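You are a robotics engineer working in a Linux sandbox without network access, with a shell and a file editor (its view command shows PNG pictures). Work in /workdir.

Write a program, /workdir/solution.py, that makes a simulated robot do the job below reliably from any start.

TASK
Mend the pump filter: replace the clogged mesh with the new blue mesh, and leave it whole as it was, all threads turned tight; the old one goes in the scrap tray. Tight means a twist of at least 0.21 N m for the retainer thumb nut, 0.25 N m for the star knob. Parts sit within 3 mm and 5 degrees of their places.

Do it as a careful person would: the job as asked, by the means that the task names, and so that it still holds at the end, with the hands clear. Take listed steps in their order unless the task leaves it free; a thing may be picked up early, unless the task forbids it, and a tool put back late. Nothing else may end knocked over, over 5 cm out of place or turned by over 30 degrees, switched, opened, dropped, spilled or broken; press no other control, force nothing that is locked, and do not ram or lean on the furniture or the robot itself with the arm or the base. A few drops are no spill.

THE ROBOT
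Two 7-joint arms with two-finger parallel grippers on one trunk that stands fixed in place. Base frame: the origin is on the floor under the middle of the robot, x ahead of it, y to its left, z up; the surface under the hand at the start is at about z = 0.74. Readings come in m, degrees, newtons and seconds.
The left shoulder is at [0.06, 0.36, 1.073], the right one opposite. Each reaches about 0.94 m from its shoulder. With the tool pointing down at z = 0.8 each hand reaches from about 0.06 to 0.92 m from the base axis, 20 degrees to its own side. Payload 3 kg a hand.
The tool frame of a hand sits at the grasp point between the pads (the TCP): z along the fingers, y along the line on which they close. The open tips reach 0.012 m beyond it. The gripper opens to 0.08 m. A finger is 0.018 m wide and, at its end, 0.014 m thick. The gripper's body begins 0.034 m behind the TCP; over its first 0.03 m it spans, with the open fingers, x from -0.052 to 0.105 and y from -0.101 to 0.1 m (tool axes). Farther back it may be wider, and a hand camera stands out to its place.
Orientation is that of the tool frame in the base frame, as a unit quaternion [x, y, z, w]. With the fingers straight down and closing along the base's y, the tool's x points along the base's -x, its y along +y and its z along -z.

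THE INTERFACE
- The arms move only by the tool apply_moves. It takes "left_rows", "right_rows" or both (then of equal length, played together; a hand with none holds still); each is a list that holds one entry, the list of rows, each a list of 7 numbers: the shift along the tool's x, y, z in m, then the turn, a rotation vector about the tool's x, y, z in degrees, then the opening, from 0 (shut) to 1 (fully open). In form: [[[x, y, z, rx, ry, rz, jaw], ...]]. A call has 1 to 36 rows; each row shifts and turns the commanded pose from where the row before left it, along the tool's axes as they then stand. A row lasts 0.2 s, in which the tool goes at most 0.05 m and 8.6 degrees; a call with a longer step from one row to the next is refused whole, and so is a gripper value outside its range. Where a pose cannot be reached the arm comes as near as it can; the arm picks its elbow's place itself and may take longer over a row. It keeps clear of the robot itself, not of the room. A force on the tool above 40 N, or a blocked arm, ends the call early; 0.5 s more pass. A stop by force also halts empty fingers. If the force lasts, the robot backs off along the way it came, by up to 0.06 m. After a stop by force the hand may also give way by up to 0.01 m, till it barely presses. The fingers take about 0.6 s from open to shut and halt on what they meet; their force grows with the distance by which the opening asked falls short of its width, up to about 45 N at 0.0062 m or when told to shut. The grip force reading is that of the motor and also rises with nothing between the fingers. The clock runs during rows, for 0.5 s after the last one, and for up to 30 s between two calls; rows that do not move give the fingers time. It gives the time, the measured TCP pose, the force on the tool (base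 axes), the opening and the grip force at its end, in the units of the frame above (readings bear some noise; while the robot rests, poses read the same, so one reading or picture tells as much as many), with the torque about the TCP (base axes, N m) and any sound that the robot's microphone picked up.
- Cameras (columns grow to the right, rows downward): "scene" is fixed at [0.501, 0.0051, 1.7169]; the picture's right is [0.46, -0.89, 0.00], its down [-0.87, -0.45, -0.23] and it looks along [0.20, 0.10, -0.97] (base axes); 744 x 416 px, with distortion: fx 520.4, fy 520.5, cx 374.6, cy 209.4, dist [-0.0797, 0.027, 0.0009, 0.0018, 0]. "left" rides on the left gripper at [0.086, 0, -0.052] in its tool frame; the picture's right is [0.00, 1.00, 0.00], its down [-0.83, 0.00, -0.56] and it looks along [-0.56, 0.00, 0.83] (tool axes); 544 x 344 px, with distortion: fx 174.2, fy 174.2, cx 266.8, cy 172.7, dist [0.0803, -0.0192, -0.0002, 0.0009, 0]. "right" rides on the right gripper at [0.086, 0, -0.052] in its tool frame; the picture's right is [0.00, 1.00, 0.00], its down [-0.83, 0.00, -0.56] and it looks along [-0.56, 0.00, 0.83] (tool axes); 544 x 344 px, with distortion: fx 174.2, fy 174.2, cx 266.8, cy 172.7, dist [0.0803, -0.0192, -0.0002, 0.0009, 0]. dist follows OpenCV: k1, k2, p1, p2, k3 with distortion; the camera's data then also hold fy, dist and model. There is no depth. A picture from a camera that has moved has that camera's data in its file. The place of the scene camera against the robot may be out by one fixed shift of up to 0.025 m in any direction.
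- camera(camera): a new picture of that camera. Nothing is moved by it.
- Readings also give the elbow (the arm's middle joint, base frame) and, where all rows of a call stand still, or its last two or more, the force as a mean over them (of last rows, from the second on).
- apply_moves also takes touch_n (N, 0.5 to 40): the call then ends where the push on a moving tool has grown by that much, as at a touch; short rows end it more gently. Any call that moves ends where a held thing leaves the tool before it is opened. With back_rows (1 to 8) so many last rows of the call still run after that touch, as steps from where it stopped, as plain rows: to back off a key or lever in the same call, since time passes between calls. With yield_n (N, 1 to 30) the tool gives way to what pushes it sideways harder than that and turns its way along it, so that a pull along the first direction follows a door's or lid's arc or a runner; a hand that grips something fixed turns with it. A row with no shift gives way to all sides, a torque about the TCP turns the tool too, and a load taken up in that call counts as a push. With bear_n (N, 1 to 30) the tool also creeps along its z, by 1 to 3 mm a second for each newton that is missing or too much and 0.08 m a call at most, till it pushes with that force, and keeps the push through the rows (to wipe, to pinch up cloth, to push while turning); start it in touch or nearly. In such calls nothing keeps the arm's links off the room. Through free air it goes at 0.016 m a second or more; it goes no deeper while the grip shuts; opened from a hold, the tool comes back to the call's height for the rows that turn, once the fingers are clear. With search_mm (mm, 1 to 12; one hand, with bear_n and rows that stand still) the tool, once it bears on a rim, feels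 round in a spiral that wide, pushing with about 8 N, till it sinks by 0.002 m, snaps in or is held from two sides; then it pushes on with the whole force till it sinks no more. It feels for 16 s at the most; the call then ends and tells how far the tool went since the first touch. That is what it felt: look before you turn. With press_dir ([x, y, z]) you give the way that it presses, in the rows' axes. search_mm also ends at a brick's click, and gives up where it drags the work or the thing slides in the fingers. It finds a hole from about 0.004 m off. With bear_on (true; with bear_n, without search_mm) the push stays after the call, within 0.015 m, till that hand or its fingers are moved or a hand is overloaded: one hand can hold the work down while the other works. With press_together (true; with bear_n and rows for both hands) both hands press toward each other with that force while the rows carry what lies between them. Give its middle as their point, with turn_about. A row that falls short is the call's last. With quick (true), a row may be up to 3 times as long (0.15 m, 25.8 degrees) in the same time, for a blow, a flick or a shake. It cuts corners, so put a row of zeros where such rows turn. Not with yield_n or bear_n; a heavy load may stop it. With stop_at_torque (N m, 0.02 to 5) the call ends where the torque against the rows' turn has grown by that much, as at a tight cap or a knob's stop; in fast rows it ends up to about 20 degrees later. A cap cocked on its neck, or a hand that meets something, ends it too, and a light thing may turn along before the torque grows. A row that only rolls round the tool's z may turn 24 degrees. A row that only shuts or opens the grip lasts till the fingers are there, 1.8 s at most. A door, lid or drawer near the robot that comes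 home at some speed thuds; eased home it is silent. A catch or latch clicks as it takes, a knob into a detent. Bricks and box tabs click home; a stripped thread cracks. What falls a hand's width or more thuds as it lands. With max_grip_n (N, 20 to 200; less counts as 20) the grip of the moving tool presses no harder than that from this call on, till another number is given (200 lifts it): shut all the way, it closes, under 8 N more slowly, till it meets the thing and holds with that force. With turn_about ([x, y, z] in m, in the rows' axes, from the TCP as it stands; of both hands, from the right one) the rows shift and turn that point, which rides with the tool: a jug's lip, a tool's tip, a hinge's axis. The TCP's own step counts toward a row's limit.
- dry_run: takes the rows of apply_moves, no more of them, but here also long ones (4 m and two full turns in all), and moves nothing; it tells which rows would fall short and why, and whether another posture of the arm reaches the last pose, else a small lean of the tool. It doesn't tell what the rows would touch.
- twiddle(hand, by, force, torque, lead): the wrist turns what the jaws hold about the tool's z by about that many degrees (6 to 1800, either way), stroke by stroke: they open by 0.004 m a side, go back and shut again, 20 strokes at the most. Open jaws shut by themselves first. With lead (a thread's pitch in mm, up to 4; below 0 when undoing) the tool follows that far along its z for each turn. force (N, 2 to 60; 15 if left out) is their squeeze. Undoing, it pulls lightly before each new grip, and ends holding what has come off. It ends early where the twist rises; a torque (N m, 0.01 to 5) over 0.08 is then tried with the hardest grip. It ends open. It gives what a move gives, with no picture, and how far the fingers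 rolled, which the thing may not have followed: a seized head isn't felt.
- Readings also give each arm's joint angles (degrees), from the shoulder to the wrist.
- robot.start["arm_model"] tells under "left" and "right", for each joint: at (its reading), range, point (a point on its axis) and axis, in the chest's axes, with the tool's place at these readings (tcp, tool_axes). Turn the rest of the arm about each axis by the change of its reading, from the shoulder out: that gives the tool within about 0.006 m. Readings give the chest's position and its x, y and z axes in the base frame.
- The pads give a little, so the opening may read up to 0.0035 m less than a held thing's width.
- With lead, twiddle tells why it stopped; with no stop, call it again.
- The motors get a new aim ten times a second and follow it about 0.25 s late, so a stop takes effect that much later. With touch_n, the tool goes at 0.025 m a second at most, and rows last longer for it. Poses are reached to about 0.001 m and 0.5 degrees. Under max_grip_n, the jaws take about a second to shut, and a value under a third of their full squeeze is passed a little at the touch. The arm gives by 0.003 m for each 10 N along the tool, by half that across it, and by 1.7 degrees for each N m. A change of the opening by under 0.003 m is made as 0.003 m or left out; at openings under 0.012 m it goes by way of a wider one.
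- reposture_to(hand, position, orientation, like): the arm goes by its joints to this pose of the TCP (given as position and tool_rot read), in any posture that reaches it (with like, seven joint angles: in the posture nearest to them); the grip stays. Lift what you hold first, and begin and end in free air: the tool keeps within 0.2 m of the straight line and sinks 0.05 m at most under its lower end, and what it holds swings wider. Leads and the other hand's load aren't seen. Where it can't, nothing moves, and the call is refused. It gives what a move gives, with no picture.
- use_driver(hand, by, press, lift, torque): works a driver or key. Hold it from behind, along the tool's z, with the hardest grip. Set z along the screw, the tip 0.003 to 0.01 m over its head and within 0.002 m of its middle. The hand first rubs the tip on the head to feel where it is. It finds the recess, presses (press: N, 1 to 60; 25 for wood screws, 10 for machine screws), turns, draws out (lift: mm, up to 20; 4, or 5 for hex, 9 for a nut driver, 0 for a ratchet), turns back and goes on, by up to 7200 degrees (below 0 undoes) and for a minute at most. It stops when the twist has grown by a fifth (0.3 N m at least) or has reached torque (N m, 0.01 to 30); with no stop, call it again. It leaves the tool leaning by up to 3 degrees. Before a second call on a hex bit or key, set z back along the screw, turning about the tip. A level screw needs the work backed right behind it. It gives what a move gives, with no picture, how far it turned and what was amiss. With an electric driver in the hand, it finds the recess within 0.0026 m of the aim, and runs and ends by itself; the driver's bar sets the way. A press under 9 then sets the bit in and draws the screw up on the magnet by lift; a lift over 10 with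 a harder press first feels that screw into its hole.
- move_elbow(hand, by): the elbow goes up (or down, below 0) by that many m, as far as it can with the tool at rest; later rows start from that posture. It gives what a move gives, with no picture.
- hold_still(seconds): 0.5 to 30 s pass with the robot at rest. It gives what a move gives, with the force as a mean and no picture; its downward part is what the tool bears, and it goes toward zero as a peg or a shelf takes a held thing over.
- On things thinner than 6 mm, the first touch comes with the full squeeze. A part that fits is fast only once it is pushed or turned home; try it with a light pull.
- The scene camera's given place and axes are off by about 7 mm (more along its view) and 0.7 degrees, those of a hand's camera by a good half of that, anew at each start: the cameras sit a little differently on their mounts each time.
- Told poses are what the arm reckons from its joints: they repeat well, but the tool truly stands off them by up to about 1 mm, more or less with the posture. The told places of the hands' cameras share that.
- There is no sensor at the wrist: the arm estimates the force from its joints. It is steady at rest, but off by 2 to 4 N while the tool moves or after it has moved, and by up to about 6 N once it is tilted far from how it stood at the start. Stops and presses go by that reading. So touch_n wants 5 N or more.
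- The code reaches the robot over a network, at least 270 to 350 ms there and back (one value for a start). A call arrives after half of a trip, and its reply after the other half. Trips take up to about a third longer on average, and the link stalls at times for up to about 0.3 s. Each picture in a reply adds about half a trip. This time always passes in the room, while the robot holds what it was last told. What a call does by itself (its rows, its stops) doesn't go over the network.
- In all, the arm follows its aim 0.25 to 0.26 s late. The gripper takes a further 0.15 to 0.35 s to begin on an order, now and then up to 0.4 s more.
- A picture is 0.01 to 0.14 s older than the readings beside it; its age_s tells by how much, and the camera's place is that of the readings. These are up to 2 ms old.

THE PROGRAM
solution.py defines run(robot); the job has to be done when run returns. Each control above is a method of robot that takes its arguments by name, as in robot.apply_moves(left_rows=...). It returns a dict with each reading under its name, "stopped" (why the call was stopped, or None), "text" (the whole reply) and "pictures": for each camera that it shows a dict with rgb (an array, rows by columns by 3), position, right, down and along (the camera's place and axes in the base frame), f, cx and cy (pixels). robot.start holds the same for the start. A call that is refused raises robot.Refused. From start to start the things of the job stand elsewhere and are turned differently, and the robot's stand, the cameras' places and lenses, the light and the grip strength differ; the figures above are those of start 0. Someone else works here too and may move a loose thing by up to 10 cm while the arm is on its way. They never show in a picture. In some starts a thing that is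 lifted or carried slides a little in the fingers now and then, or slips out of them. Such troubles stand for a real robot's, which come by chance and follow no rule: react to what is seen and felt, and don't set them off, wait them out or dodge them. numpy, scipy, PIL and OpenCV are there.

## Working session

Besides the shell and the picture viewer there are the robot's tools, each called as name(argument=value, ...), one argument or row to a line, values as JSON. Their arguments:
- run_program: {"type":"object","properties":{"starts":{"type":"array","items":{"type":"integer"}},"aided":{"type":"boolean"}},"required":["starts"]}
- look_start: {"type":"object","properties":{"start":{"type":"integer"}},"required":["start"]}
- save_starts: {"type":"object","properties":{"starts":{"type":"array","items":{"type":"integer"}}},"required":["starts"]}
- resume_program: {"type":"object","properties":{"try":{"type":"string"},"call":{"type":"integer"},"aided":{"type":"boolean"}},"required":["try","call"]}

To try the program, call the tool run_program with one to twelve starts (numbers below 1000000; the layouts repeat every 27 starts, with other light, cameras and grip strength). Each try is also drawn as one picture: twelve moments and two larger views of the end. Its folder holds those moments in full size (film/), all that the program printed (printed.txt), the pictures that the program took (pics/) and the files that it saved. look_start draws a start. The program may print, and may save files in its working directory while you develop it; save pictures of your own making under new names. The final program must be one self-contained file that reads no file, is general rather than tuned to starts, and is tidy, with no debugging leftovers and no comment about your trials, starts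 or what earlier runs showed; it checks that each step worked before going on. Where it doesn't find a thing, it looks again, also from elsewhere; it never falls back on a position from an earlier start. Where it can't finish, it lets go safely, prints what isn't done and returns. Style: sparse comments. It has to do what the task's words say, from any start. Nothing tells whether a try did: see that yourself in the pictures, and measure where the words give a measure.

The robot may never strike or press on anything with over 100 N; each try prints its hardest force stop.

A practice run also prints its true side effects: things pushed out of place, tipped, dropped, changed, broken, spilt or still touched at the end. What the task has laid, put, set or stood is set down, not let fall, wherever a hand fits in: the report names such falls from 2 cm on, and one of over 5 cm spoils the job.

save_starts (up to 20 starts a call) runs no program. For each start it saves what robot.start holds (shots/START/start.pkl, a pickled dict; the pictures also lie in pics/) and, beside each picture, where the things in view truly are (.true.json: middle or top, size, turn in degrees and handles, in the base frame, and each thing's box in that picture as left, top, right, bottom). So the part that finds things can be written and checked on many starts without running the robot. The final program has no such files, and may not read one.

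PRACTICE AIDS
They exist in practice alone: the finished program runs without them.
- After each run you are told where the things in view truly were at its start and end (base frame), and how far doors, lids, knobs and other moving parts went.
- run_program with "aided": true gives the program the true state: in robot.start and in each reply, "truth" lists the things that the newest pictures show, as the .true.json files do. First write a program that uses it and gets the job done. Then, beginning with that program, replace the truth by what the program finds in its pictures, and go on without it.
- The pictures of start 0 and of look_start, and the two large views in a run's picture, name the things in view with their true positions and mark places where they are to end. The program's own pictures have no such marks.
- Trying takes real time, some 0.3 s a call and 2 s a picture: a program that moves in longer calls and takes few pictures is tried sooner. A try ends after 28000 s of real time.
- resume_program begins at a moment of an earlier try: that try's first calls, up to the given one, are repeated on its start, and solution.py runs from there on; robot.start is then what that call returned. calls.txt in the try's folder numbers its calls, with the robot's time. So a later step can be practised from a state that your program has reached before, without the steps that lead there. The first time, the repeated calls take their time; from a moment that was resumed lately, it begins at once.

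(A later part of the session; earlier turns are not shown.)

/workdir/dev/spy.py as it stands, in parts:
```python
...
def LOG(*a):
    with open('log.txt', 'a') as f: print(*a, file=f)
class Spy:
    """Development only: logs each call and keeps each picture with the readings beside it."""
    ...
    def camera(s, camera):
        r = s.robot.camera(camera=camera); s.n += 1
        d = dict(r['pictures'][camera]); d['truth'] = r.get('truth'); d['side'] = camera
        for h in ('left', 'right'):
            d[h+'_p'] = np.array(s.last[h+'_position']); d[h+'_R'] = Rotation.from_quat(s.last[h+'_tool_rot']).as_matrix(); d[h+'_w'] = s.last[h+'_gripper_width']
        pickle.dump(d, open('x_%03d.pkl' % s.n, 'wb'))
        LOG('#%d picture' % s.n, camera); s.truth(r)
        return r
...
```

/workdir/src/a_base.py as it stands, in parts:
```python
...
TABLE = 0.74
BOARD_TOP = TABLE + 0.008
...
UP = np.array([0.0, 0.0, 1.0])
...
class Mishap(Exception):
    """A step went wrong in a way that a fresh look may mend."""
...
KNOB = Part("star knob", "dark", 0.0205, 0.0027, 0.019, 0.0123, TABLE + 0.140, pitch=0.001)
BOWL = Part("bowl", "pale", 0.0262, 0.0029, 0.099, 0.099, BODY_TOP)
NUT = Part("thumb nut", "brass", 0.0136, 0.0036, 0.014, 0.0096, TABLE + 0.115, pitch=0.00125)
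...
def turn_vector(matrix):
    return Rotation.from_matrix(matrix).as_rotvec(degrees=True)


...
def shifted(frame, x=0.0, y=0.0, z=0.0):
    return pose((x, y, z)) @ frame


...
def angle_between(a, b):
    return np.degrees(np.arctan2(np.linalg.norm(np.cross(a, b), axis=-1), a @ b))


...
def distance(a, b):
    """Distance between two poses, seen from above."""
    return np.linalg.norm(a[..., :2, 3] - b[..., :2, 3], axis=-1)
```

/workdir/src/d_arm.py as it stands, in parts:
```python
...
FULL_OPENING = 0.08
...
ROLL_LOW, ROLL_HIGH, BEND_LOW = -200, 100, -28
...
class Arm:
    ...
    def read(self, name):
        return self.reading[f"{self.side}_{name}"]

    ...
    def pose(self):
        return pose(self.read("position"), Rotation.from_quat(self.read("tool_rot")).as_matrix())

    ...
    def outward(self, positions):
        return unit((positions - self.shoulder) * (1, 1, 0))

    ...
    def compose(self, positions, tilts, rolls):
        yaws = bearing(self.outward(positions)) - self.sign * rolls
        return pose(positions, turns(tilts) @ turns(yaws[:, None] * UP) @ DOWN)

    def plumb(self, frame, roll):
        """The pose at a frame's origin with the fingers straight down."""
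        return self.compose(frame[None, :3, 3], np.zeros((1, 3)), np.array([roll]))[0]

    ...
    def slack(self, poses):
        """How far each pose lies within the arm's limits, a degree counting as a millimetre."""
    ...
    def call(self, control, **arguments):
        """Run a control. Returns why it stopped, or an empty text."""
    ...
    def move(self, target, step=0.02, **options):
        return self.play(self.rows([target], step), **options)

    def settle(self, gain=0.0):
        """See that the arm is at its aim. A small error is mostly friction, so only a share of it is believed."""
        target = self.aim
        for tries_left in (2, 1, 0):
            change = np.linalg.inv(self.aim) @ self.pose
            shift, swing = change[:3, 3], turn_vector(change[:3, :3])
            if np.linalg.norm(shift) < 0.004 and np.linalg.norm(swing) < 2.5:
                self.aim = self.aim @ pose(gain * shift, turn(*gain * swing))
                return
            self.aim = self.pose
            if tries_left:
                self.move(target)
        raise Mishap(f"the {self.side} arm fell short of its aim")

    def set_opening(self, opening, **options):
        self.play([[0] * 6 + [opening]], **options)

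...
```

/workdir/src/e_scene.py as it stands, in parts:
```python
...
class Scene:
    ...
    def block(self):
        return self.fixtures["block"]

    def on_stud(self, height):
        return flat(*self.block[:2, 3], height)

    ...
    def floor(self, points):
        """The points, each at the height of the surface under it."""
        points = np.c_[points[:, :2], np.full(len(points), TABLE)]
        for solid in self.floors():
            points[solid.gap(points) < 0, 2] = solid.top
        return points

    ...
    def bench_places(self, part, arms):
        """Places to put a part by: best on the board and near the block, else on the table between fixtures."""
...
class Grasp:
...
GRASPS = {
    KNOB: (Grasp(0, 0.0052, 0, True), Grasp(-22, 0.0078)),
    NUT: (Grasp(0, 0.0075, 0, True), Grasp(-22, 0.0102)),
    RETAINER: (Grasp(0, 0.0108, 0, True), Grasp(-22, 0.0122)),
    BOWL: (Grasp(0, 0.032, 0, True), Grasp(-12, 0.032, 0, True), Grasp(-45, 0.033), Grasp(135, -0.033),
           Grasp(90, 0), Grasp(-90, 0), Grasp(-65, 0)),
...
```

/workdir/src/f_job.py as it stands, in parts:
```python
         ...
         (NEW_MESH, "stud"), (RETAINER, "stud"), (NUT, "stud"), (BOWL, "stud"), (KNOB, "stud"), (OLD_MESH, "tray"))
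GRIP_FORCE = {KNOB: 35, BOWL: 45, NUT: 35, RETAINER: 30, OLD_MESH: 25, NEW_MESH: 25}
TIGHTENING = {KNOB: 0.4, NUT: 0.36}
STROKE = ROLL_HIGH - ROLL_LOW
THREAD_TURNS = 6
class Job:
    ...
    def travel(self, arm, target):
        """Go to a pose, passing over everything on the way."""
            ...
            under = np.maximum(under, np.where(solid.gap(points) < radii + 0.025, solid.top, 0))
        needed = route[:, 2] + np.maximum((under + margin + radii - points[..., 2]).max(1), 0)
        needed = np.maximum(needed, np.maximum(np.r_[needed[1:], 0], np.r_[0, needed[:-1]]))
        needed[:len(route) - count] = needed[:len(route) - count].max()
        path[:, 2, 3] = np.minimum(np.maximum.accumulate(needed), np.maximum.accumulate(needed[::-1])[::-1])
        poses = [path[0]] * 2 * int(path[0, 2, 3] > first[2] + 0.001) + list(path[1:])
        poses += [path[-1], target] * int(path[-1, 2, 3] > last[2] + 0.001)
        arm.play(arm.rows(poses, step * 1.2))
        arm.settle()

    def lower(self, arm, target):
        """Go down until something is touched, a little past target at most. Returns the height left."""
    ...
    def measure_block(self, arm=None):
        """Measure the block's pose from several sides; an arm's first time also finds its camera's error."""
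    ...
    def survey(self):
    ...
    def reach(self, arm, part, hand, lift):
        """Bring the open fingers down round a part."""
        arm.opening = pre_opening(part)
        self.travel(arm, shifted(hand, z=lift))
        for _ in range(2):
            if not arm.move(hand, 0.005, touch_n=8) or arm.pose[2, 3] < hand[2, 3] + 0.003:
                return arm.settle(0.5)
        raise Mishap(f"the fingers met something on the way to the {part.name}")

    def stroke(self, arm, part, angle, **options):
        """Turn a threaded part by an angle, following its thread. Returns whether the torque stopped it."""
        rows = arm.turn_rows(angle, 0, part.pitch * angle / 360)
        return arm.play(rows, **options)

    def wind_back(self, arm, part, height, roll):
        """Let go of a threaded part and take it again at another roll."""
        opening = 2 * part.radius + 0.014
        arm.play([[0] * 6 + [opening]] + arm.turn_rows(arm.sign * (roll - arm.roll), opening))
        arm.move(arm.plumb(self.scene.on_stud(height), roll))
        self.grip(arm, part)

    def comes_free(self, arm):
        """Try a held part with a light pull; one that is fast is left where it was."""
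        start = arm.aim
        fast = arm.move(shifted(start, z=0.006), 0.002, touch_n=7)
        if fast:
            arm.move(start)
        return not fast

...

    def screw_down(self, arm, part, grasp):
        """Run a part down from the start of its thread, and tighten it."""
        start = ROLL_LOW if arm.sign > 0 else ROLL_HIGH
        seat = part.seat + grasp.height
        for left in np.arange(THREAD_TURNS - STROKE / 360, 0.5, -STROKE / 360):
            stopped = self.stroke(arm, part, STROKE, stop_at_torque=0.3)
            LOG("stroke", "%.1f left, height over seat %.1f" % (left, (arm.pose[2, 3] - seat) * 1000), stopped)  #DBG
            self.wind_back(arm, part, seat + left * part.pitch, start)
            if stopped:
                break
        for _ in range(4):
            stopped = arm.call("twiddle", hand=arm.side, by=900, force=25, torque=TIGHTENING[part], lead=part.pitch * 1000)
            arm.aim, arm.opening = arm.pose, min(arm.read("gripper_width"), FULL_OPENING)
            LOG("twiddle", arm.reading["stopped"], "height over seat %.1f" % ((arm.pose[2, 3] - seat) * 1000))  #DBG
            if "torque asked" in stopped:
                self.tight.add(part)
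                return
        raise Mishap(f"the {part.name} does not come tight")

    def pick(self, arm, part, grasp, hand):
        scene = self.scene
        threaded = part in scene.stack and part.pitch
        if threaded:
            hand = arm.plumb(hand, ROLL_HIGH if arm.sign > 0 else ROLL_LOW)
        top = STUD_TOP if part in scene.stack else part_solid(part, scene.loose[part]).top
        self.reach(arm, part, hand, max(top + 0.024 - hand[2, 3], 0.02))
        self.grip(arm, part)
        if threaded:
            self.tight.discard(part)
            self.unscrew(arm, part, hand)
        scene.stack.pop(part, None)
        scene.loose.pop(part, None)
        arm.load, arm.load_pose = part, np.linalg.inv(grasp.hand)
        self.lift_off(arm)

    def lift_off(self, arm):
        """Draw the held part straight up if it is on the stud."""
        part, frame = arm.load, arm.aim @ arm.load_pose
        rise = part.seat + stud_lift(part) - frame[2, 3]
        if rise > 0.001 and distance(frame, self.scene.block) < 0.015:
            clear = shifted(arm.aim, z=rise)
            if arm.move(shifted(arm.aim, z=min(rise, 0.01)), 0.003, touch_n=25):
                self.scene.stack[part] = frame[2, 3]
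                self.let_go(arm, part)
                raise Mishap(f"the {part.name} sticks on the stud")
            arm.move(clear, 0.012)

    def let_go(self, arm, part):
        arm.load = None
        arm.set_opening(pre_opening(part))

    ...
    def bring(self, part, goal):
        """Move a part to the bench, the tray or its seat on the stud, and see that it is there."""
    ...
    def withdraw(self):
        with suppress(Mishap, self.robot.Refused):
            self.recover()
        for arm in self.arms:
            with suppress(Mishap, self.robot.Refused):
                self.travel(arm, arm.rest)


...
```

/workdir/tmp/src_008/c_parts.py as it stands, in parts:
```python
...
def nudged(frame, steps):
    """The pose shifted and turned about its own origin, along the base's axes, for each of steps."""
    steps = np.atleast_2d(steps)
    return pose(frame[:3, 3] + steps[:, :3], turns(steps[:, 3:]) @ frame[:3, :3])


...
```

```bash
cd /workdir; python3 - <<'E'
s=open('src/f_job.py').read()
def sub(a,b,new):
    global s
    i=s.index(a); j=s.index(b,i); s=s[:i]+new+s[j:]
s=s.replace("GRIP_FORCE = {KNOB: 35, BOWL: 45, NUT: 35,","GRIP_FORCE = {KNOB: 200, BOWL: 45, NUT: 200,")
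s=s.replace("TIGHTENING = {KNOB: 0.4, NUT: 0.36}","TIGHTENING = {KNOB: 0.35, NUT: 0.3}")
s=s.replace("stop_at_torque=0.3)","stop_at_torque=0.45)")
s=s.replace('''        arm.move(arm.plumb(self.scene.on_stud(height), roll))
''','''        arm.settle()
        arm.move(arm.plumb(self.scene.on_stud(height), roll))
''')
sub("    def comes_free(self","    def screw_down(self",'''    def draw_up(self, arm, rise, force):
        """Lift what is held, unless it resists; then it is left where it was. Returns whether it came."""
        start = arm.aim
        resists = arm.move(shifted(start, z=rise), 0.003 if rise < 0.02 else 0.005, touch_n=force)
        LOG("draw up", rise, resists, "rose %.1f" % ((arm.pose[2, 3] - start[2, 3]) * 1000), arm.read("wrist_force"))  #DBG
        if resists or arm.pose[2, 3] < start[2, 3] + rise - 0.006 or arm.read("wrist_force")[2] < -11:
            arm.move(start, 0.005)
            return False
        return True

    def unscrew(self, arm, part, grasp):
        height, start = self.scene.stack[part], ROLL_HIGH if arm.sign > 0 else ROLL_LOW
        top = part.seat + THREAD_TURNS * part.pitch
        for _ in range(14):
            self.stroke(arm, part, -STROKE)
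            height += part.pitch * STROKE / 360
            if height > top and self.draw_up(arm, 0.014, 8):
                return
            self.wind_back(arm, part, min(height, max(top, self.scene.stack[part])) + grasp.height, start)
        raise Mishap(f"the {part.name} does not come off")

''')
s=s.replace("self.unscrew(arm, part, hand)","self.unscrew(arm, part, grasp)")
sub("        if rise > 0.001 and distance(frame","    def let_go(self",'''        if rise > 0.001 and distance(frame, self.scene.block) < 0.015 and not self.draw_up(arm, rise, 13):
            self.scene.stack[part] = frame[2, 3]
            self.let_go(arm, part)
            raise Mishap(f"the {part.name} sticks on the stud")

''')
s=s.replace('''                return arm.settle(0.5)
''','''                arm.settle(0.5)
                if abs(arm.aim[2, 3] - hand[2, 3]) > 0.0012:
                    arm.move(hand)
                return
''')
open('src/f_job.py','w').write(s)
s=open('src/d_arm.py').read()
sub("    def settle(self","    def set_opening",'''    def settle(self, gain=0.0):
        """See that the arm is at its aim. Friction causes small sideways errors, so only gain of them is believed."""
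        target = self.aim
        for tries_left in (2, 1, 0):
            shift, swing = self.pose[:3, 3] - self.aim[:3, 3], turn_vector(self.pose[:3, :3] @ self.aim[:3, :3].T)
            if np.linalg.norm(shift) < 0.004 and np.linalg.norm(swing) < 2.5:
                self.aim = nudged(self.aim, np.r_[shift * (gain, gain, 0.7), swing * gain])[0]
                return
            self.aim = self.pose
            if tries_left:
                self.move(target)
        raise Mishap(f"the {self.side} arm fell short of its aim")

''')
open('src/d_arm.py','w').write(s)
s=open('src/e_scene.py').read()
s=s.replace("KNOB: (Grasp(0, 0.0052, 0, True)","KNOB: (Grasp(0, 0.0065, 0, True)").replace("NUT: (Grasp(0, 0.0075, 0, True)","NUT: (Grasp(0, 0.008, 0, True)")
open('src/e_scene.py','w').write(s)
E
cat > dev/e7.py <<'E'


def run(robot):
    robot = Spy(robot); job = Job(robot); sc = job.scene; arm = job.arms[0]
    job.survey()
    def yaw(name):
        arm.set_opening(0.07); arm.move(shifted(arm.aim, z=0.05)); t = robot.camera(camera='right')['truth']; arm.move(shifted(arm.aim, z=-0.05), 0.01)
        T = {x['name']: x for x in (t['things'] if isinstance(t, dict) else t)}
        return T[name]['yaw'] - T['pump filter block']['yaw'], T['pump filter block']['yaw']
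    def calib(part, name, torques):
        g = GRASPS[part][0]; h = part.seat + g.height
        job.reach(arm, part, arm.plumb(sc.on_stud(h), ROLL_HIGH), 0.04)
        y0, b = yaw(name); out = []
        for tq, force in torques:
            job.wind_back(arm, part, h, ROLL_HIGH)
            job.stroke(arm, part, -200)
            y1 = yaw(name)[0]
            job.wind_back(arm, part, h + 0.0005, ROLL_LOW)
            st = arm.call("twiddle", hand='right', by=900, force=force, torque=tq, lead=part.pitch * 1000)
            rolled = [l.split()[-1] for l in arm.reading['text'].split('\n') if 'rolled' in l]
            arm.aim, arm.opening = arm.pose, min(arm.read("gripper_width"), FULL_OPENING)
            y, b2 = yaw(name)
            out.append('%.2f/%d: undone %d, then %+d (rolled %s%s, block %+d)' % (tq, force, (y1 - y0) % 360, (y - y0 + 180) % 360 - 180, rolled[0], '' if 'asked' in st else ' NOSTOP', b2 - b)); b = b2
        LOG('RESULT', name, '; '.join(out))
    def lean_test(lean, on_top):
        pl, cf = sc.bench_places(NUT, [arm]); pl = pl[sc.floor(pl[:, :3, 3])[:, 2] > TABLE]
        pl = pl[np.argsort(distance(pl, sc.fixtures['board'] ))]
        for r in (0.78, 0.7, 0.62) if lean == 50 else (0.76,):
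            f = pl[np.argmin(abs(np.linalg.norm((pl[:, :3, 3] - arm.shoulder)[:, :2], axis=1) - r) * 3 + distance(pl, sc.fixtures['board']))]
            p = f[:3, 3] * (1, 1, 0) + (BOARD_TOP + 0.012) * UP
            hand = arm.compose(p[None], (lean * np.cross(arm.outward(p), UP))[None], np.array([-180.0 if on_top else 0.0]))[0]
            try:
                job.travel(arm, shifted(hand, z=0.05))
                q = arm.read('joint angles'); hgt = job.lower(arm, hand)
                LOG('RESULT lean', lean, on_top, 'r %.2f' % np.linalg.norm((p - arm.shoulder)[:2]), 'slack %.0f' % (arm.slack(hand[None])[0] * 1000), 'TCP over board %.1f' % (hgt * 1000 + 12), 'tilt %.1f' % angle_between(arm.pose[:3, 2], -UP), [round(x) for x in arm.read('joint angles')], arm.read('elbow'))
            except Mishap as m: LOG('RESULT lean', lean, r, m, [round(x) for x in arm.read('joint angles')])
            arm.move(shifted(arm.aim, z=0.05))
    calib(KNOB, 'star knob', ((0.35, 25), (0.28, 25), (0.35, 40)))
    job.bring(KNOB, 'bench'); job.bring(BOWL, 'bench')
    calib(NUT, 'retainer thumb nut', ((0.3, 25), (0.22, 25), (0.3, 40), (0.36, 40), (0.26, 15)))
    if sc.block[1, 3] > -0.1:
        arm.opening = 0.047
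        for lean, on_top in ((25, 0), (28, 0), (31, 0), (50, 1), (55, 1), (60, 1)): lean_test(lean, on_top)
        job.measure_block(); LOG('RESULT back', [round(x) for x in arm.read('joint angles')])
    job.withdraw()
E
python3 dev/build.py e7.py
```

```text
1439 lines
```

run_program(
  starts=[0,2,21,26,16],
  aided=true,
)

```text
start 0: the program ran to its end; ended at 593 s after 241 calls; force stops 6, the hardest at 54 N; side effects: none; picture: runs/011_start0/film.png
truly, at the start (base frame, m): pump filter block middle [0.72, -0.054, 0.817], turned -112.0 degrees; blue mesh middle [0.751, -0.234, 0.777], turned 110.0 degrees; filter bowl middle [0.72, -0.054, 0.83], turned -112.0 degrees; star knob middle [0.72, -0.054, 0.889], turned -112.0 degrees; scrap top [0.616, 0.223, 0.744], turned -82.0 degrees; scrap tray middle [0.616, 0.223, 0.752], turned -82.0 degrees; parts board middle [0.698, -0.339, 0.75], turned -92.0 degrees; white work shorts middle [0.694, 0.521, 0.773], its own corners (two of the hem, then the upper outer ends) [[0.648, 0.531, 0.741], [0.657, 0.402, 0.741], [0.761, 0.403, 0.746], [0.787, 0.551, 0.742]], the middle of its top edge [0.714, 0.445, 0.741], 18% lying open
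truly, at the end (base frame, m): pump filter block middle [0.712, -0.052, 0.817], turned -116.0 degrees; blue mesh middle [0.751, -0.234, 0.777], turned 110.0 degrees; mesh retainer middle [0.713, -0.052, 0.85], turned -117.0 degrees; filter bowl middle [0.79, -0.361, 0.797], turned -141.0 degrees; retainer thumb nut middle [0.712, -0.052, 0.862], turned -120.0 degrees; star knob middle [0.646, -0.32, 0.757], turned -40.0 degrees; clogged mesh middle [0.713, -0.052, 0.816], turned -116.0 degrees; scrap top [0.616, 0.223, 0.744], turned -82.0 degrees; white work shorts middle [0.694, 0.521, 0.773], its own corners (two of the hem, then the upper outer ends) [[0.648, 0.531, 0.741], [0.657, 0.402, 0.741], [0.761, 0.403, 0.746], [0.787, 0.551, 0.742]], the middle of its top edge [0.714, 0.445, 0.741], 18% lying open; scrap tray middle [0.616, 0.223, 0.752], turned -82.0 degrees; parts board middle [0.699, -0.339, 0.75], turned -92.0 degrees
truly, parts that move: battery pack A latch turns from 0 (shut) to 60 (open) degrees: 0 at the start, 0 to 0 on the way, 0 at the end

start 2: the program ran to its end; ended at 556 s after 221 calls; force stops 0; side effects: none; picture: runs/011_start2/film.png
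truly, at the start (base frame, m): pump filter block middle [0.816, -0.168, 0.817], turned -110.0 degrees; blue mesh middle [0.841, -0.331, 0.777], turned 70.0 degrees; filter bowl middle [0.816, -0.168, 0.83], turned -110.0 degrees; star knob middle [0.816, -0.168, 0.889], turned -110.0 degrees; scrap top [0.831, 0.159, 0.744], turned -109.0 degrees; scrap tray middle [0.831, 0.159, 0.752], turned -109.0 degrees; white work shorts middle [0.744, 0.421, 0.773], its own corners (two of the hem, then the upper outer ends) [[0.698, 0.431, 0.741], [0.707, 0.302, 0.741], [0.812, 0.302, 0.746], [0.837, 0.451, 0.742]], the middle of its top edge [0.764, 0.345, 0.741], 18% lying open
truly, at the end (base frame, m): pump filter block middle [0.815, -0.168, 0.817], turned -110.0 degrees; blue mesh middle [0.841, -0.331, 0.777], turned 70.0 degrees; mesh retainer middle [0.815, -0.168, 0.85], turned -113.0 degrees; filter bowl middle [0.771, -0.024, 0.789], turned -144.0 degrees; retainer thumb nut middle [0.815, -0.168, 0.862], turned -98.0 degrees; star knob middle [0.754, -0.419, 0.757], turned 7.0 degrees; clogged mesh middle [0.815, -0.168, 0.816], turned -113.0 degrees; scrap top [0.831, 0.159, 0.744], turned -109.0 degrees; white work shorts middle [0.744, 0.421, 0.773], its own corners (two of the hem, then the upper outer ends) [[0.698, 0.431, 0.741], [0.707, 0.302, 0.741], [0.812, 0.302, 0.746], [0.837, 0.451, 0.742]], the middle of its top edge [0.764, 0.345, 0.741], 18% lying open
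truly, parts that move: battery pack A latch turns from 0 (shut) to 60 (open) degrees: 0 at the start, 0 to 0 on the way, 0 at the end

start 21: the program ran to its end; ended at 605 s after 251 calls; force stops 1, the hardest at 46 N; side effects: none; picture: runs/011_start21/film.png
truly, at the start (base frame, m): pump filter block middle [0.693, 0.037, 0.817], turned -40.0 degrees; blue mesh middle [0.559, -0.209, 0.769], turned 136.0 degrees; filter bowl middle [0.693, 0.037, 0.83], turned -40.0 degrees; star knob middle [0.693, 0.037, 0.889], turned -40.0 degrees; scrap top [0.623, 0.242, 0.744], turned -88.0 degrees; scrap tray middle [0.623, 0.242, 0.752], turned -88.0 degrees; parts board middle [0.733, -0.253, 0.75], turned -93.0 degrees; white work shorts middle [0.694, 0.571, 0.773], its own corners (two of the hem, then the upper outer ends) [[0.648, 0.581, 0.741], [0.657, 0.452, 0.741], [0.762, 0.452, 0.746], [0.787, 0.601, 0.742]], the middle of its top edge [0.714, 0.495, 0.741], 18% lying open
truly, at the end (base frame, m): pump filter block middle [0.693, 0.036, 0.817], turned -41.0 degrees; blue mesh middle [0.559, -0.209, 0.769], turned 136.0 degrees; mesh retainer middle [0.692, 0.037, 0.85], turned -41.0 degrees; filter bowl middle [0.817, -0.296, 0.797], turned -62.0 degrees; retainer thumb nut middle [0.693, 0.036, 0.862], turned -35.0 degrees; star knob middle [0.718, -0.161, 0.757], turned 108.0 degrees; clogged mesh middle [0.692, 0.037, 0.816], turned -41.0 degrees; scrap top [0.623, 0.242, 0.744], turned -88.0 degrees; scrap tray middle [0.623, 0.242, 0.752], turned -88.0 degrees; white work shorts middle [0.694, 0.571, 0.773], its own corners (two of the hem, then the upper outer ends) [[0.648, 0.581, 0.741], [0.657, 0.452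, 0.741], [0.762, 0.452, 0.746], [0.787, 0.601, 0.742]], the middle of its top edge [0.714, 0.495, 0.741], 18% lying open

start 26: the program ran to its end; ended at 549 s after 219 calls; force stops 0; side effects: none; picture: runs/011_start26/film.png
truly, at the start (base frame, m): pump filter block middle [0.708, -0.144, 0.817], turned -43.0 degrees; blue mesh middle [0.697, -0.296, 0.754], turned -4.0 degrees; filter bowl middle [0.708, -0.144, 0.83], turned -43.0 degrees; star knob middle [0.708, -0.144, 0.889], turned -43.0 degrees; scrap top [0.694, 0.112, 0.744], turned -81.0 degrees; parts board middle [0.713, -0.457, 0.75], turned -94.0 degrees; scrap tray middle [0.694, 0.112, 0.752], turned -81.0 degrees
truly, at the end (base frame, m): pump filter block middle [0.707, -0.144, 0.817], turned -43.0 degrees; blue mesh middle [0.697, -0.296, 0.754], turned -4.0 degrees; mesh retainer middle [0.707, -0.144, 0.85], turned -44.0 degrees; filter bowl middle [0.621, -0.468, 0.797], turned -73.0 degrees; retainer thumb nut middle [0.707, -0.144, 0.862], turned -36.0 degrees; star knob middle [0.721, -0.372, 0.757], turned 90.0 degrees; clogged mesh middle [0.707, -0.144, 0.816], turned -44.0 degrees; scrap top [0.694, 0.112, 0.744], turned -81.0 degrees; white work shorts middle [0.694, 0.421, 0.773], its own corners (two of the hem, then the upper outer ends) [[0.648, 0.431, 0.741], [0.657, 0.302, 0.741], [0.761, 0.303, 0.746], [0.787, 0.451, 0.742]], the middle of its top edge [0.714, 0.345, 0.741], 18% lying open; parts board middle [0.713, -0.457, 0.75], turned -94.0 degrees

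start 16: the program ran to its end; ended at 615 s after 252 calls; force stops 5, the hardest at 52 N; side effects: none; picture: runs/011_start16/film.png
truly, at the start (base frame, m): pump filter block middle [0.797, -0.074, 0.817], turned -119.0 degrees; blue mesh middle [0.821, -0.363, 0.777], turned 35.0 degrees; filter bowl middle [0.797, -0.074, 0.83], turned -119.0 degrees; star knob middle [0.797, -0.074, 0.889], turned -119.0 degrees; scrap top [0.913, 0.147, 0.744], turned -105.0 degrees
truly, at the end (base frame, m): pump filter block middle [0.8, -0.076, 0.817], turned -117.0 degrees; blue mesh middle [0.821, -0.363, 0.777], turned 36.0 degrees; mesh retainer middle [0.8, -0.076, 0.85], turned -118.0 degrees; filter bowl middle [0.735, -0.441, 0.797], turned 38.0 degrees; retainer thumb nut middle [0.8, -0.076, 0.862], turned -109.0 degrees; star knob middle [0.779, -0.208, 0.749], turned -26.0 degrees; clogged mesh middle [0.8, -0.076, 0.816], turned -118.0 degrees; scrap top [0.913, 0.147, 0.744], turned -105.0 degrees
```

```bash
cd /workdir; for s in 0 2 16 21 26; do echo == $s; grep -h RESULT runs/011_start$s/log.txt | sed 's/RESULT //; s/; the commanded.*one//; s/(the readings.*stop)//; s/then //g; s/undone/u/g; s/rolled/r/g; s/block/b/g' | cut -c1-260; done
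```

```text
== 0
star knob 0.35/25: u 200, +2 (r 188.0, b -1); 0.28/25: u 5, +5 (r 1.0, b +154); 0.35/40: u 8, +10 (r 1.0, b -181)
retainer thumb nut 0.30/25: u 197, +1 (r 189.0, b +1); 0.22/25: u 198, -6 (r 188.0, b +0); 0.30/40: u 195, -7 (r 195.0, b +0); 0.36/40: u 194, -13 (r 213.0, b +1); 0.26/15: u 188, -4 (r 188.0, b +0)
lean 25 0.76 stopped in row 20 (right hand): the force on the tool passed its limit at 40 N  [5, 46, 0, 96, 0, 14, 0]
lean 28 0.76 stopped in row 2 (right hand): the force on the tool passed its limit at 50 N  [9, 47, -5, 96, -1, 8, 2]
lean 31 0.76 stopped in row 2 (right hand): the force on the tool passed its limit at 49 N  [11, 47, -6, 98, 0, 4, 2]
lean 50 0.78 stopped in row 18 (right hand): the force on the tool passed its limit at 44 N  [28, 58, -39, 96, -45, -31, -113]
lean 50 0.7 stopped in row 5 (right hand): the force on the tool passed its limit at 50 N  [19, 45, -22, 117, -16, -33, -155]
lean 50 0.62 the right arm fell short of its aim [3, 34, -2, 129, -2, -33, -178]
lean 55 0.76 stopped in row 7 (right hand): the force on the tool passed its limit at 54 N  [10, 53, -5, 102, 0, -31, -178]
lean 60 0.76 the right arm fell short of its aim [5, 48, 0, 106, 0, -33, -180]
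back [41, 40, -21, 82, 16, 61, -103]
== 2
star knob 0.35/25: u 201, -6 (r 213.0, b +0); 0.28/25: u 194, -15 (r 188.0, b +1); 0.35/40: u 179, -9 (r 188.0, b -1)
retainer thumb nut 0.30/25: u 198, +4 (r 387.0, b -1); 0.22/25: u 205, +7 (r 188.0, b +0); 0.30/40: u 207, +4 (r 188.0, b +0); 0.36/40: u 205, +0 (r 213.0, b +0); 0.26/15: u 198, +12 (r 198.0, b +0)
== 16
star knob 0.35/25: u 195, +2 (r 206.0, b +0); 0.28/25: u 200, -7 (r 207.0, b +1); 0.35/40: u 193, -15 (r 206.0, b +0)
retainer thumb nut 0.30/25: u 192, +5 (r 183.0, b +0); 0.22/25: u 193, +7 (r 188.0, b +0); 0.30/40: u 193, +4 (r 188.0, b +0); 0.36/40: u 193, +0 (r 188.0, b +0); 0.26/15: u 193, +8 (r 188.0, b +0)
lean 25 0.76 stopped in row 1 (right hand): the force on the tool passed its limit at 51 N  [-2, 49, -1, 93, 9, 13, -7]
lean 28 0.76 stopped in row 1 (right hand): the force on the tool passed its limit at 48 N  [-3, 49, 0, 95, 8, 7, -7]
lean 31 0.76 stopped in row 1 (right hand): the force on the tool passed its limit at 52 N  [-4, 49, 2, 96, 7, 3, -7]
lean 50 0.78 the right arm fell short of its aim [18, 66, -40, 85, -49, -29, -104]
lean 50 0.7 stopped in row 6 (right hand): the force on the tool passed its limit at 40 N  [27, 51, -38, 114, -30, -33, -133]
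lean 50 0.62 the right arm fell short of its aim [2, 34, 0, 129, 0, -33, -180]
lean 55 0.76 stopped in row 1 (right hand): the force on the tool passed its limit at 45 N  [-2, 55, -1, 100, 4, -27, -184]
lean 60 0.76 the right arm fell short of its aim [-4, 52, 1, 103, -1, -33, -180]
back [28, 61, -17, 43, 15, 78, -99]
== 21
star knob 0.35/25: u 199, -17 (r 188.0, b +0); 0.28/25: u 184, -7 (r 195.0, b +0); 0.35/40: u 189, -14 (r 188.0, b -1)
retainer thumb nut 0.30/25: u 187, +4 (r 188.0, b +0); 0.22/25: u 188, +5 (r 164.0, b +0); 0.30/40: u 188, +3 (r 188.0, b +0); 0.36/40: u 188, +0 (r 188.0, b +0); 0.26/15: u 188, +6 (r 188.0, b +0)
lean 25 0 r 0.74 slack 25 TCP over board 64.5 tilt 25.4 [13, 47, -3, 98, -2, 10, 2] [0.3401, -0.2981, 1.2279]
lean 28 0 r 0.74 slack 22 TCP over board 64.1 tilt 28.6 [14, 47, -3, 100, -2, 5, 3] [0.3412, -0.297, 1.2282]
lean 31 0 r 0.74 slack 19 TCP over board 63.5 tilt 31.5 [14, 48, -4, 101, -2, 0, 3] [0.3411, -0.294, 1.226]
lean 50 0.78 stopped in row 20 (right hand): the force on the tool passed its limit at 46 N  [-9, 54, 10, 75, -130, 1, -60]
lean 50 1 r 0.70 slack -8 TCP over board 15.2 tilt 50.4 [-20, 55, 28, 95, -159, 17, -45] [0.355, -0.4261, 1.1958]
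lean 50 1 r 0.62 slack -18 TCP over board 15.2 tilt 50.5 [-36, 51, 40, 114, -163, 27, -47] [0.3199, -0.4869, 1.2241]
lean 55 1 r 0.74 slack -8 TCP over board 17.3 tilt 55.0 [-24, 64, 37, 88, -159, 20, -56] [0.3668, -0.4399, 1.1529]
lean 60 1 r 0.74 slack -14 TCP over board 21.7 tilt 59.0 [-45, 88, 64, 93, -162, 32, -89] [0.336, -0.533, 1.047]
back [-4, 64, 65, 68, -56, 79, -72]
== 26
star knob 0.35/25: u 200, -1 (r 213.0, b +0); 0.28/25: u 200, -3 (r 199.0, b +0); 0.35/40: u 197, -22 (r 188.0, b -1)
retainer thumb nut 0.30/25: u 201, +4 (r 188.0, b +0); 0.22/25: u 204, +6 (r 188.0, b +1); 0.30/40: u 206, +5 (r 188.0, b -1); 0.36/40: u 204, +0 (r 188.0, b +1); 0.26/15: u 201, +7 (r 189.0, b +0)
```

```bash
cd /workdir && ls && wc -l src/*.py && cat src/a_base.py src/d_arm.py
```

```text
dev
pics
runs
shots
solution.py
src
start0
tmp
  126 src/a_base.py
  227 src/b_vision.py
  173 src/c_parts.py
  152 src/d_arm.py
  200 src/e_scene.py
  471 src/f_job.py
 1349 total
"""Mend the pump filter: strip its stud, swap the mesh, build it up again and tighten the threads.

Lengths are in metres and angles in degrees. A pose is a 4 x 4 matrix in the base frame. A part's
frame lies at its middle, with z along its axis towards its top.
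"""
from contextlib import suppress
from dataclasses import dataclass
from itertools import chain

import cv2
import numpy as np
from scipy.spatial.transform import Rotation

TABLE = 0.74
BOARD_TOP = TABLE + 0.008
PLATE_TOP = TABLE + 0.008
BODY_TOP = TABLE + 0.041
STUD_TOP = TABLE + 0.154
TRAY_FLOOR = TABLE + 0.004
TRAY_RIM = TABLE + 0.025
PLATE, BODY, BOARD, TRAY = (0.0803, 0.0553), (0.0417, 0.0337), (0.13, 0.14), (0.075, 0.055)  # half sizes
UP = np.array([0.0, 0.0, 1.0])
DOWN = np.diag([-1.0, 1.0, -1.0])


class Mishap(Exception):
    """A step went wrong in a way that a fresh look may mend."""


class Slip(Mishap):
    """A part has left the fingers."""


@dataclass(frozen=True)
class Part:
    name: str
    colour: str
    radius: float
    bore: float   # radius of the hole in its top
    length: float
    side: float   # length at the full radius, from the top; the rest is a hub
    foot: float   # height of its underside in the built filter
    two_ended: bool = False
    pitch: float = 0.0

    @property
    def seat(self):
        return self.foot + self.length / 2


KNOB = Part("star knob", "dark", 0.0205, 0.0027, 0.019, 0.0123, TABLE + 0.140, pitch=0.001)
BOWL = Part("bowl", "pale", 0.0262, 0.0029, 0.099, 0.099, BODY_TOP)
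NUT = Part("thumb nut", "brass", 0.0136, 0.0036, 0.014, 0.0096, TABLE + 0.115, pitch=0.00125)
RETAINER = Part("retainer", "pale", 0.0162, 0.0038, 0.010, 0.010, TABLE + 0.105, two_ended=True)
OLD_MESH = Part("clogged mesh", "rust", 0.014, 0.0085, 0.058, 0.058, TABLE + 0.047, two_ended=True)
NEW_MESH = Part("blue mesh", "blue", 0.014, 0.0085, 0.058, 0.058, TABLE + 0.047, two_ended=True)


def turns(vectors):
    return Rotation.from_rotvec(vectors, degrees=True).as_matrix()


def turn(*vector):
    return turns(vector)


def turn_vector(matrix):
    return Rotation.from_matrix(matrix).as_rotvec(degrees=True)


def pose(position=(0, 0, 0), rotation=np.eye(3)):
    """One pose, or a stack of them."""
    matrix = np.tile(np.eye(4), np.broadcast_shapes(np.shape(position)[:-1], rotation.shape[:-2]) + (1, 1))
    matrix[..., :3, :3], matrix[..., :3, 3] = rotation, position
    return matrix


def flat(x, y, z=0.0, yaw=0.0):
    return pose((x, y, z), turn(0, 0, yaw))


def shifted(frame, x=0.0, y=0.0, z=0.0):
    return pose((x, y, z)) @ frame


def apply(frames, points):
    return points @ np.swapaxes(frames[..., :3, :3], -1, -2) + frames[..., None, :3, 3]


def grid(*axes):
    return np.stack(np.meshgrid(*axes, indexing="ij"), -1).reshape(-1, len(axes))


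def span(half, step):
    count = int(round(half / step))
    return np.arange(-count, count + 1) * step


def circle(radius, z, count=24):
    angle = np.arange(count) * 2 * np.pi / count
    return np.stack([radius * np.cos(angle), radius * np.sin(angle), np.full(count, z)], -1)


def drum(radius, low, high):
    return np.vstack([circle(radius, low), circle(radius, high)])


def box(half, low, high):
    return grid((-half[0], half[0]), (-half[1], half[1]), (low, high))


def unit(vectors):
    return vectors / (np.linalg.norm(vectors, axis=-1, keepdims=True) + 1e-12)


def angle_between(a, b):
    return np.degrees(np.arctan2(np.linalg.norm(np.cross(a, b), axis=-1), a @ b))


def bearing(vector):
    return np.degrees(np.arctan2(vector[..., 1], vector[..., 0]))


def distance(a, b):
    """Distance between two poses, seen from above."""
    return np.linalg.norm(a[..., :2, 3] - b[..., :2, 3], axis=-1)


# ---------------------------------------------------------------- the arms

FULL_OPENING = 0.08
FLANGE, WRIST_OFFSET, UPPER_ARM, FOREARM, FOREARM_BEND = 0.207, 0.088, 0.3266, 0.3928, 12.1
ROLL_LOW, ROLL_HIGH, BEND_LOW = -200, 100, -28

# Points on the gripper's body, camera and wrist: x, y, z and radius
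HAND_SHAPE = np.vstack([
    grid((-0.022, 0, 0.022), span(0.1, 0.02), [-0.034], [0]),
    grid((-0.034, 0.034), span(0.1, 0.025), [-0.065], [0]),
    grid([-0.052], (-0.02, 0, 0.02), [-0.05], [0]),
    grid((0.05, 0.075, 0.105), (-0.02, 0, 0.02), (-0.04, -0.07), [0]),
    grid([0], [0], (-0.13, -0.2), [0.055]),
])
FINGER_SHAPE = np.array([(0, 0.012), (0.014, 0.012), (0.02, -0.01), (0.03, -0.03)])  # outwards, z


class Arm:
    """An arm and its commanded pose. Its roll is the last joint's angle; its tilt leans it from plumb."""

    def __init__(self, robot, side):
        self.robot, self.side, self.reading = robot, side, robot.start
        self.sign = 1 if side == "right" else -1
        self.shoulder = np.add(robot.start["chest position"], robot.start["arm_model"][side]["point"][0])
        self.rest = pose(self.shoulder + (0.36, -0.06 * self.sign, 0), DOWN)
        self.aim = self.pose
        self.opening = FULL_OPENING
        self.mount, self.calibrated = np.zeros(6), False
        self.load, self.load_pose = None, None
        self.haven = None  # a pose in which the load can be set down

    def read(self, name):
        return self.reading[f"{self.side}_{name}"]

    @property
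    def pose(self):
        return pose(self.read("position"), Rotation.from_quat(self.read("tool_rot")).as_matrix())

    @property
    def roll(self):
        return self.angles(self.aim[None])[1][0]

    def outward(self, positions):
        return unit((positions - self.shoulder) * (1, 1, 0))

    def angles(self, poses):
        """Tilts and rolls of a stack of poses."""
        tilts = unit(np.cross(-UP, poses[:, :3, 2])) * angle_between(poses[:, :3, 2], -UP)[:, None]
        yaws = bearing((turns(-tilts) @ poses[:, :3, :3] @ DOWN)[..., 0])
        return tilts, (self.sign * (bearing(self.outward(poses[:, :3, 3])) - yaws) + 230) % 360 - 230

    def compose(self, positions, tilts, rolls):
        yaws = bearing(self.outward(positions)) - self.sign * rolls
        return pose(positions, turns(tilts) @ turns(yaws[:, None] * UP) @ DOWN)

    def plumb(self, frame, roll):
        """The pose at a frame's origin with the fingers straight down."""
        return self.compose(frame[None, :3, 3], np.zeros((1, 3)), np.array([roll]))[0]

    def wrists(self, poses):
        flanges = poses[:, :3, 3] - FLANGE * poses[:, :3, 2]
        return flanges - WRIST_OFFSET * np.cross(poses[:, :3, 2], np.cross(UP, self.outward(flanges)))

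    def slack(self, poses):
        """How far each pose lies within the arm's limits, a degree counting as a millimetre."""
        tilts, rolls = self.angles(poses)
        outward = self.outward(poses[:, :3, 3])
        line = self.wrists(poses) - self.shoulder
        length = np.linalg.norm(line, axis=1)
        cosine = (FOREARM ** 2 + length ** 2 - UPPER_ARM ** 2) / (2 * FOREARM * length)
        dip = np.degrees(np.arccos(cosine.clip(-1, 1)) - np.arcsin(line[:, 2] / length)) + FOREARM_BEND
        lean = (tilts * np.cross(outward, UP)).sum(1)
        spare = [90 - dip - lean - BEND_LOW, lean + 30, 50 - lean, 20 * (6 - abs((tilts * outward).sum(1))),
                 rolls - ROLL_LOW + 5, ROLL_HIGH + 5 - rolls]
        return np.minimum(UPPER_ARM + FOREARM - 0.001 - length, np.min(spare, 0) / 1000)

    def outline(self, poses, opening):
        """Spheres that cover the hand and forearm at each pose, the fingertips first: middles and radii."""
        fingers = [(x, side * (opening / 2 + out), z) for out, z in FINGER_SHAPE
                   for side in (-1, 1) for x in (-0.009, 0.009)]
        wrists = self.wrists(poses)
        forearm = unit(UP * 0.8 - self.outward(wrists))
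        points = np.hstack([apply(poses, np.vstack([fingers, HAND_SHAPE[:, :3]])),
                            np.stack([wrists + k * forearm for k in (0, 0.08)], 1)])
        return points, np.r_[np.zeros(len(fingers)), HAND_SHAPE[:, 3], 0.06, 0.06]

    def call(self, control, **arguments):
        """Run a control. Returns why it stopped, or an empty text."""
        self.reading = getattr(self.robot, control)(**arguments)
        stopped = self.reading["stopped"] or ""
        if self.load and "left the tool" in stopped:
            self.aim = self.pose
            raise Slip(f"the {self.load.name} slipped out of the fingers")
        return stopped

    def play(self, rows, **options):
        """Run rows of shift, turn and opening. Returns whether a stop that was asked for ended them."""
        for first in range(0, len(rows), 36):
            batch = [[*map(float, row[:6]), float(row[6] / FULL_OPENING)] for row in rows[first:first + 36]]
            self.opening = batch[-1][6] * FULL_OPENING
            stopped = self.call("apply_moves", **{f"{self.side}_rows": [batch]}, **options)
            for row in batch:
                self.aim = self.aim @ pose(row[:3], turn(*row[3:6]))
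            if "now the measured one" in self.reading["text"] or "bear_n" in options:
                self.aim = self.pose
            elif stopped:  # a touch, on a plumb line
                self.aim[2, 3] = self.pose[2, 3]
            if stopped and "asked" not in stopped and "search_mm" not in options:
                raise Mishap(stopped)
            if stopped:
                return True
        return False

    def rows(self, poses, step):
        rows, last = [], self.aim
        for target in poses:
            change = np.linalg.inv(last) @ target
            shift, swing = change[:3, 3], turn_vector(change[:3, :3])
            only_rolls = np.linalg.norm(shift) < 1e-5 and np.linalg.norm(swing[:2]) < 1e-3
            count = int(max(np.linalg.norm(shift) / step, np.linalg.norm(swing) / (23.9 if only_rolls else 8.5))) + 1
            rows += [[*(shift / count) @ turn(*swing * k / count), *swing / count, self.opening] for k in range(count)]
            last = target
        return rows

    def move(self, target, step=0.02, **options):
        return self.play(self.rows([target], step), **options)

    def settle(self, gain=0.0):
        """See that the arm is at its aim. Friction causes small sideways errors, so only gain of them is believed."""
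        target = self.aim
        for tries_left in (2, 1, 0):
            shift, swing = self.pose[:3, 3] - self.aim[:3, 3], turn_vector(self.pose[:3, :3] @ self.aim[:3, :3].T)
            if np.linalg.norm(shift) < 0.004 and np.linalg.norm(swing) < 2.5:
                self.aim = nudged(self.aim, np.r_[shift * (gain, gain, 0.7), swing * gain])[0]
                return
            self.aim = self.pose
            if tries_left:
                self.move(target)
        raise Mishap(f"the {self.side} arm fell short of its aim")

    def set_opening(self, opening, **options):
        self.play([[0] * 6 + [opening]], **options)

    def turn_rows(self, angle, opening, advance=0.0, step=23.9):
        count = int(abs(angle) / step) + 1
        return [[0, 0, advance / count, 0, 0, angle / count, opening]] * count

    def view(self, picture=None):
        picture = picture or self.robot.camera(camera=self.side)["pictures"][self.side]
        return View(picture, self.pose, self.read("gripper_width"), self.mount)
```

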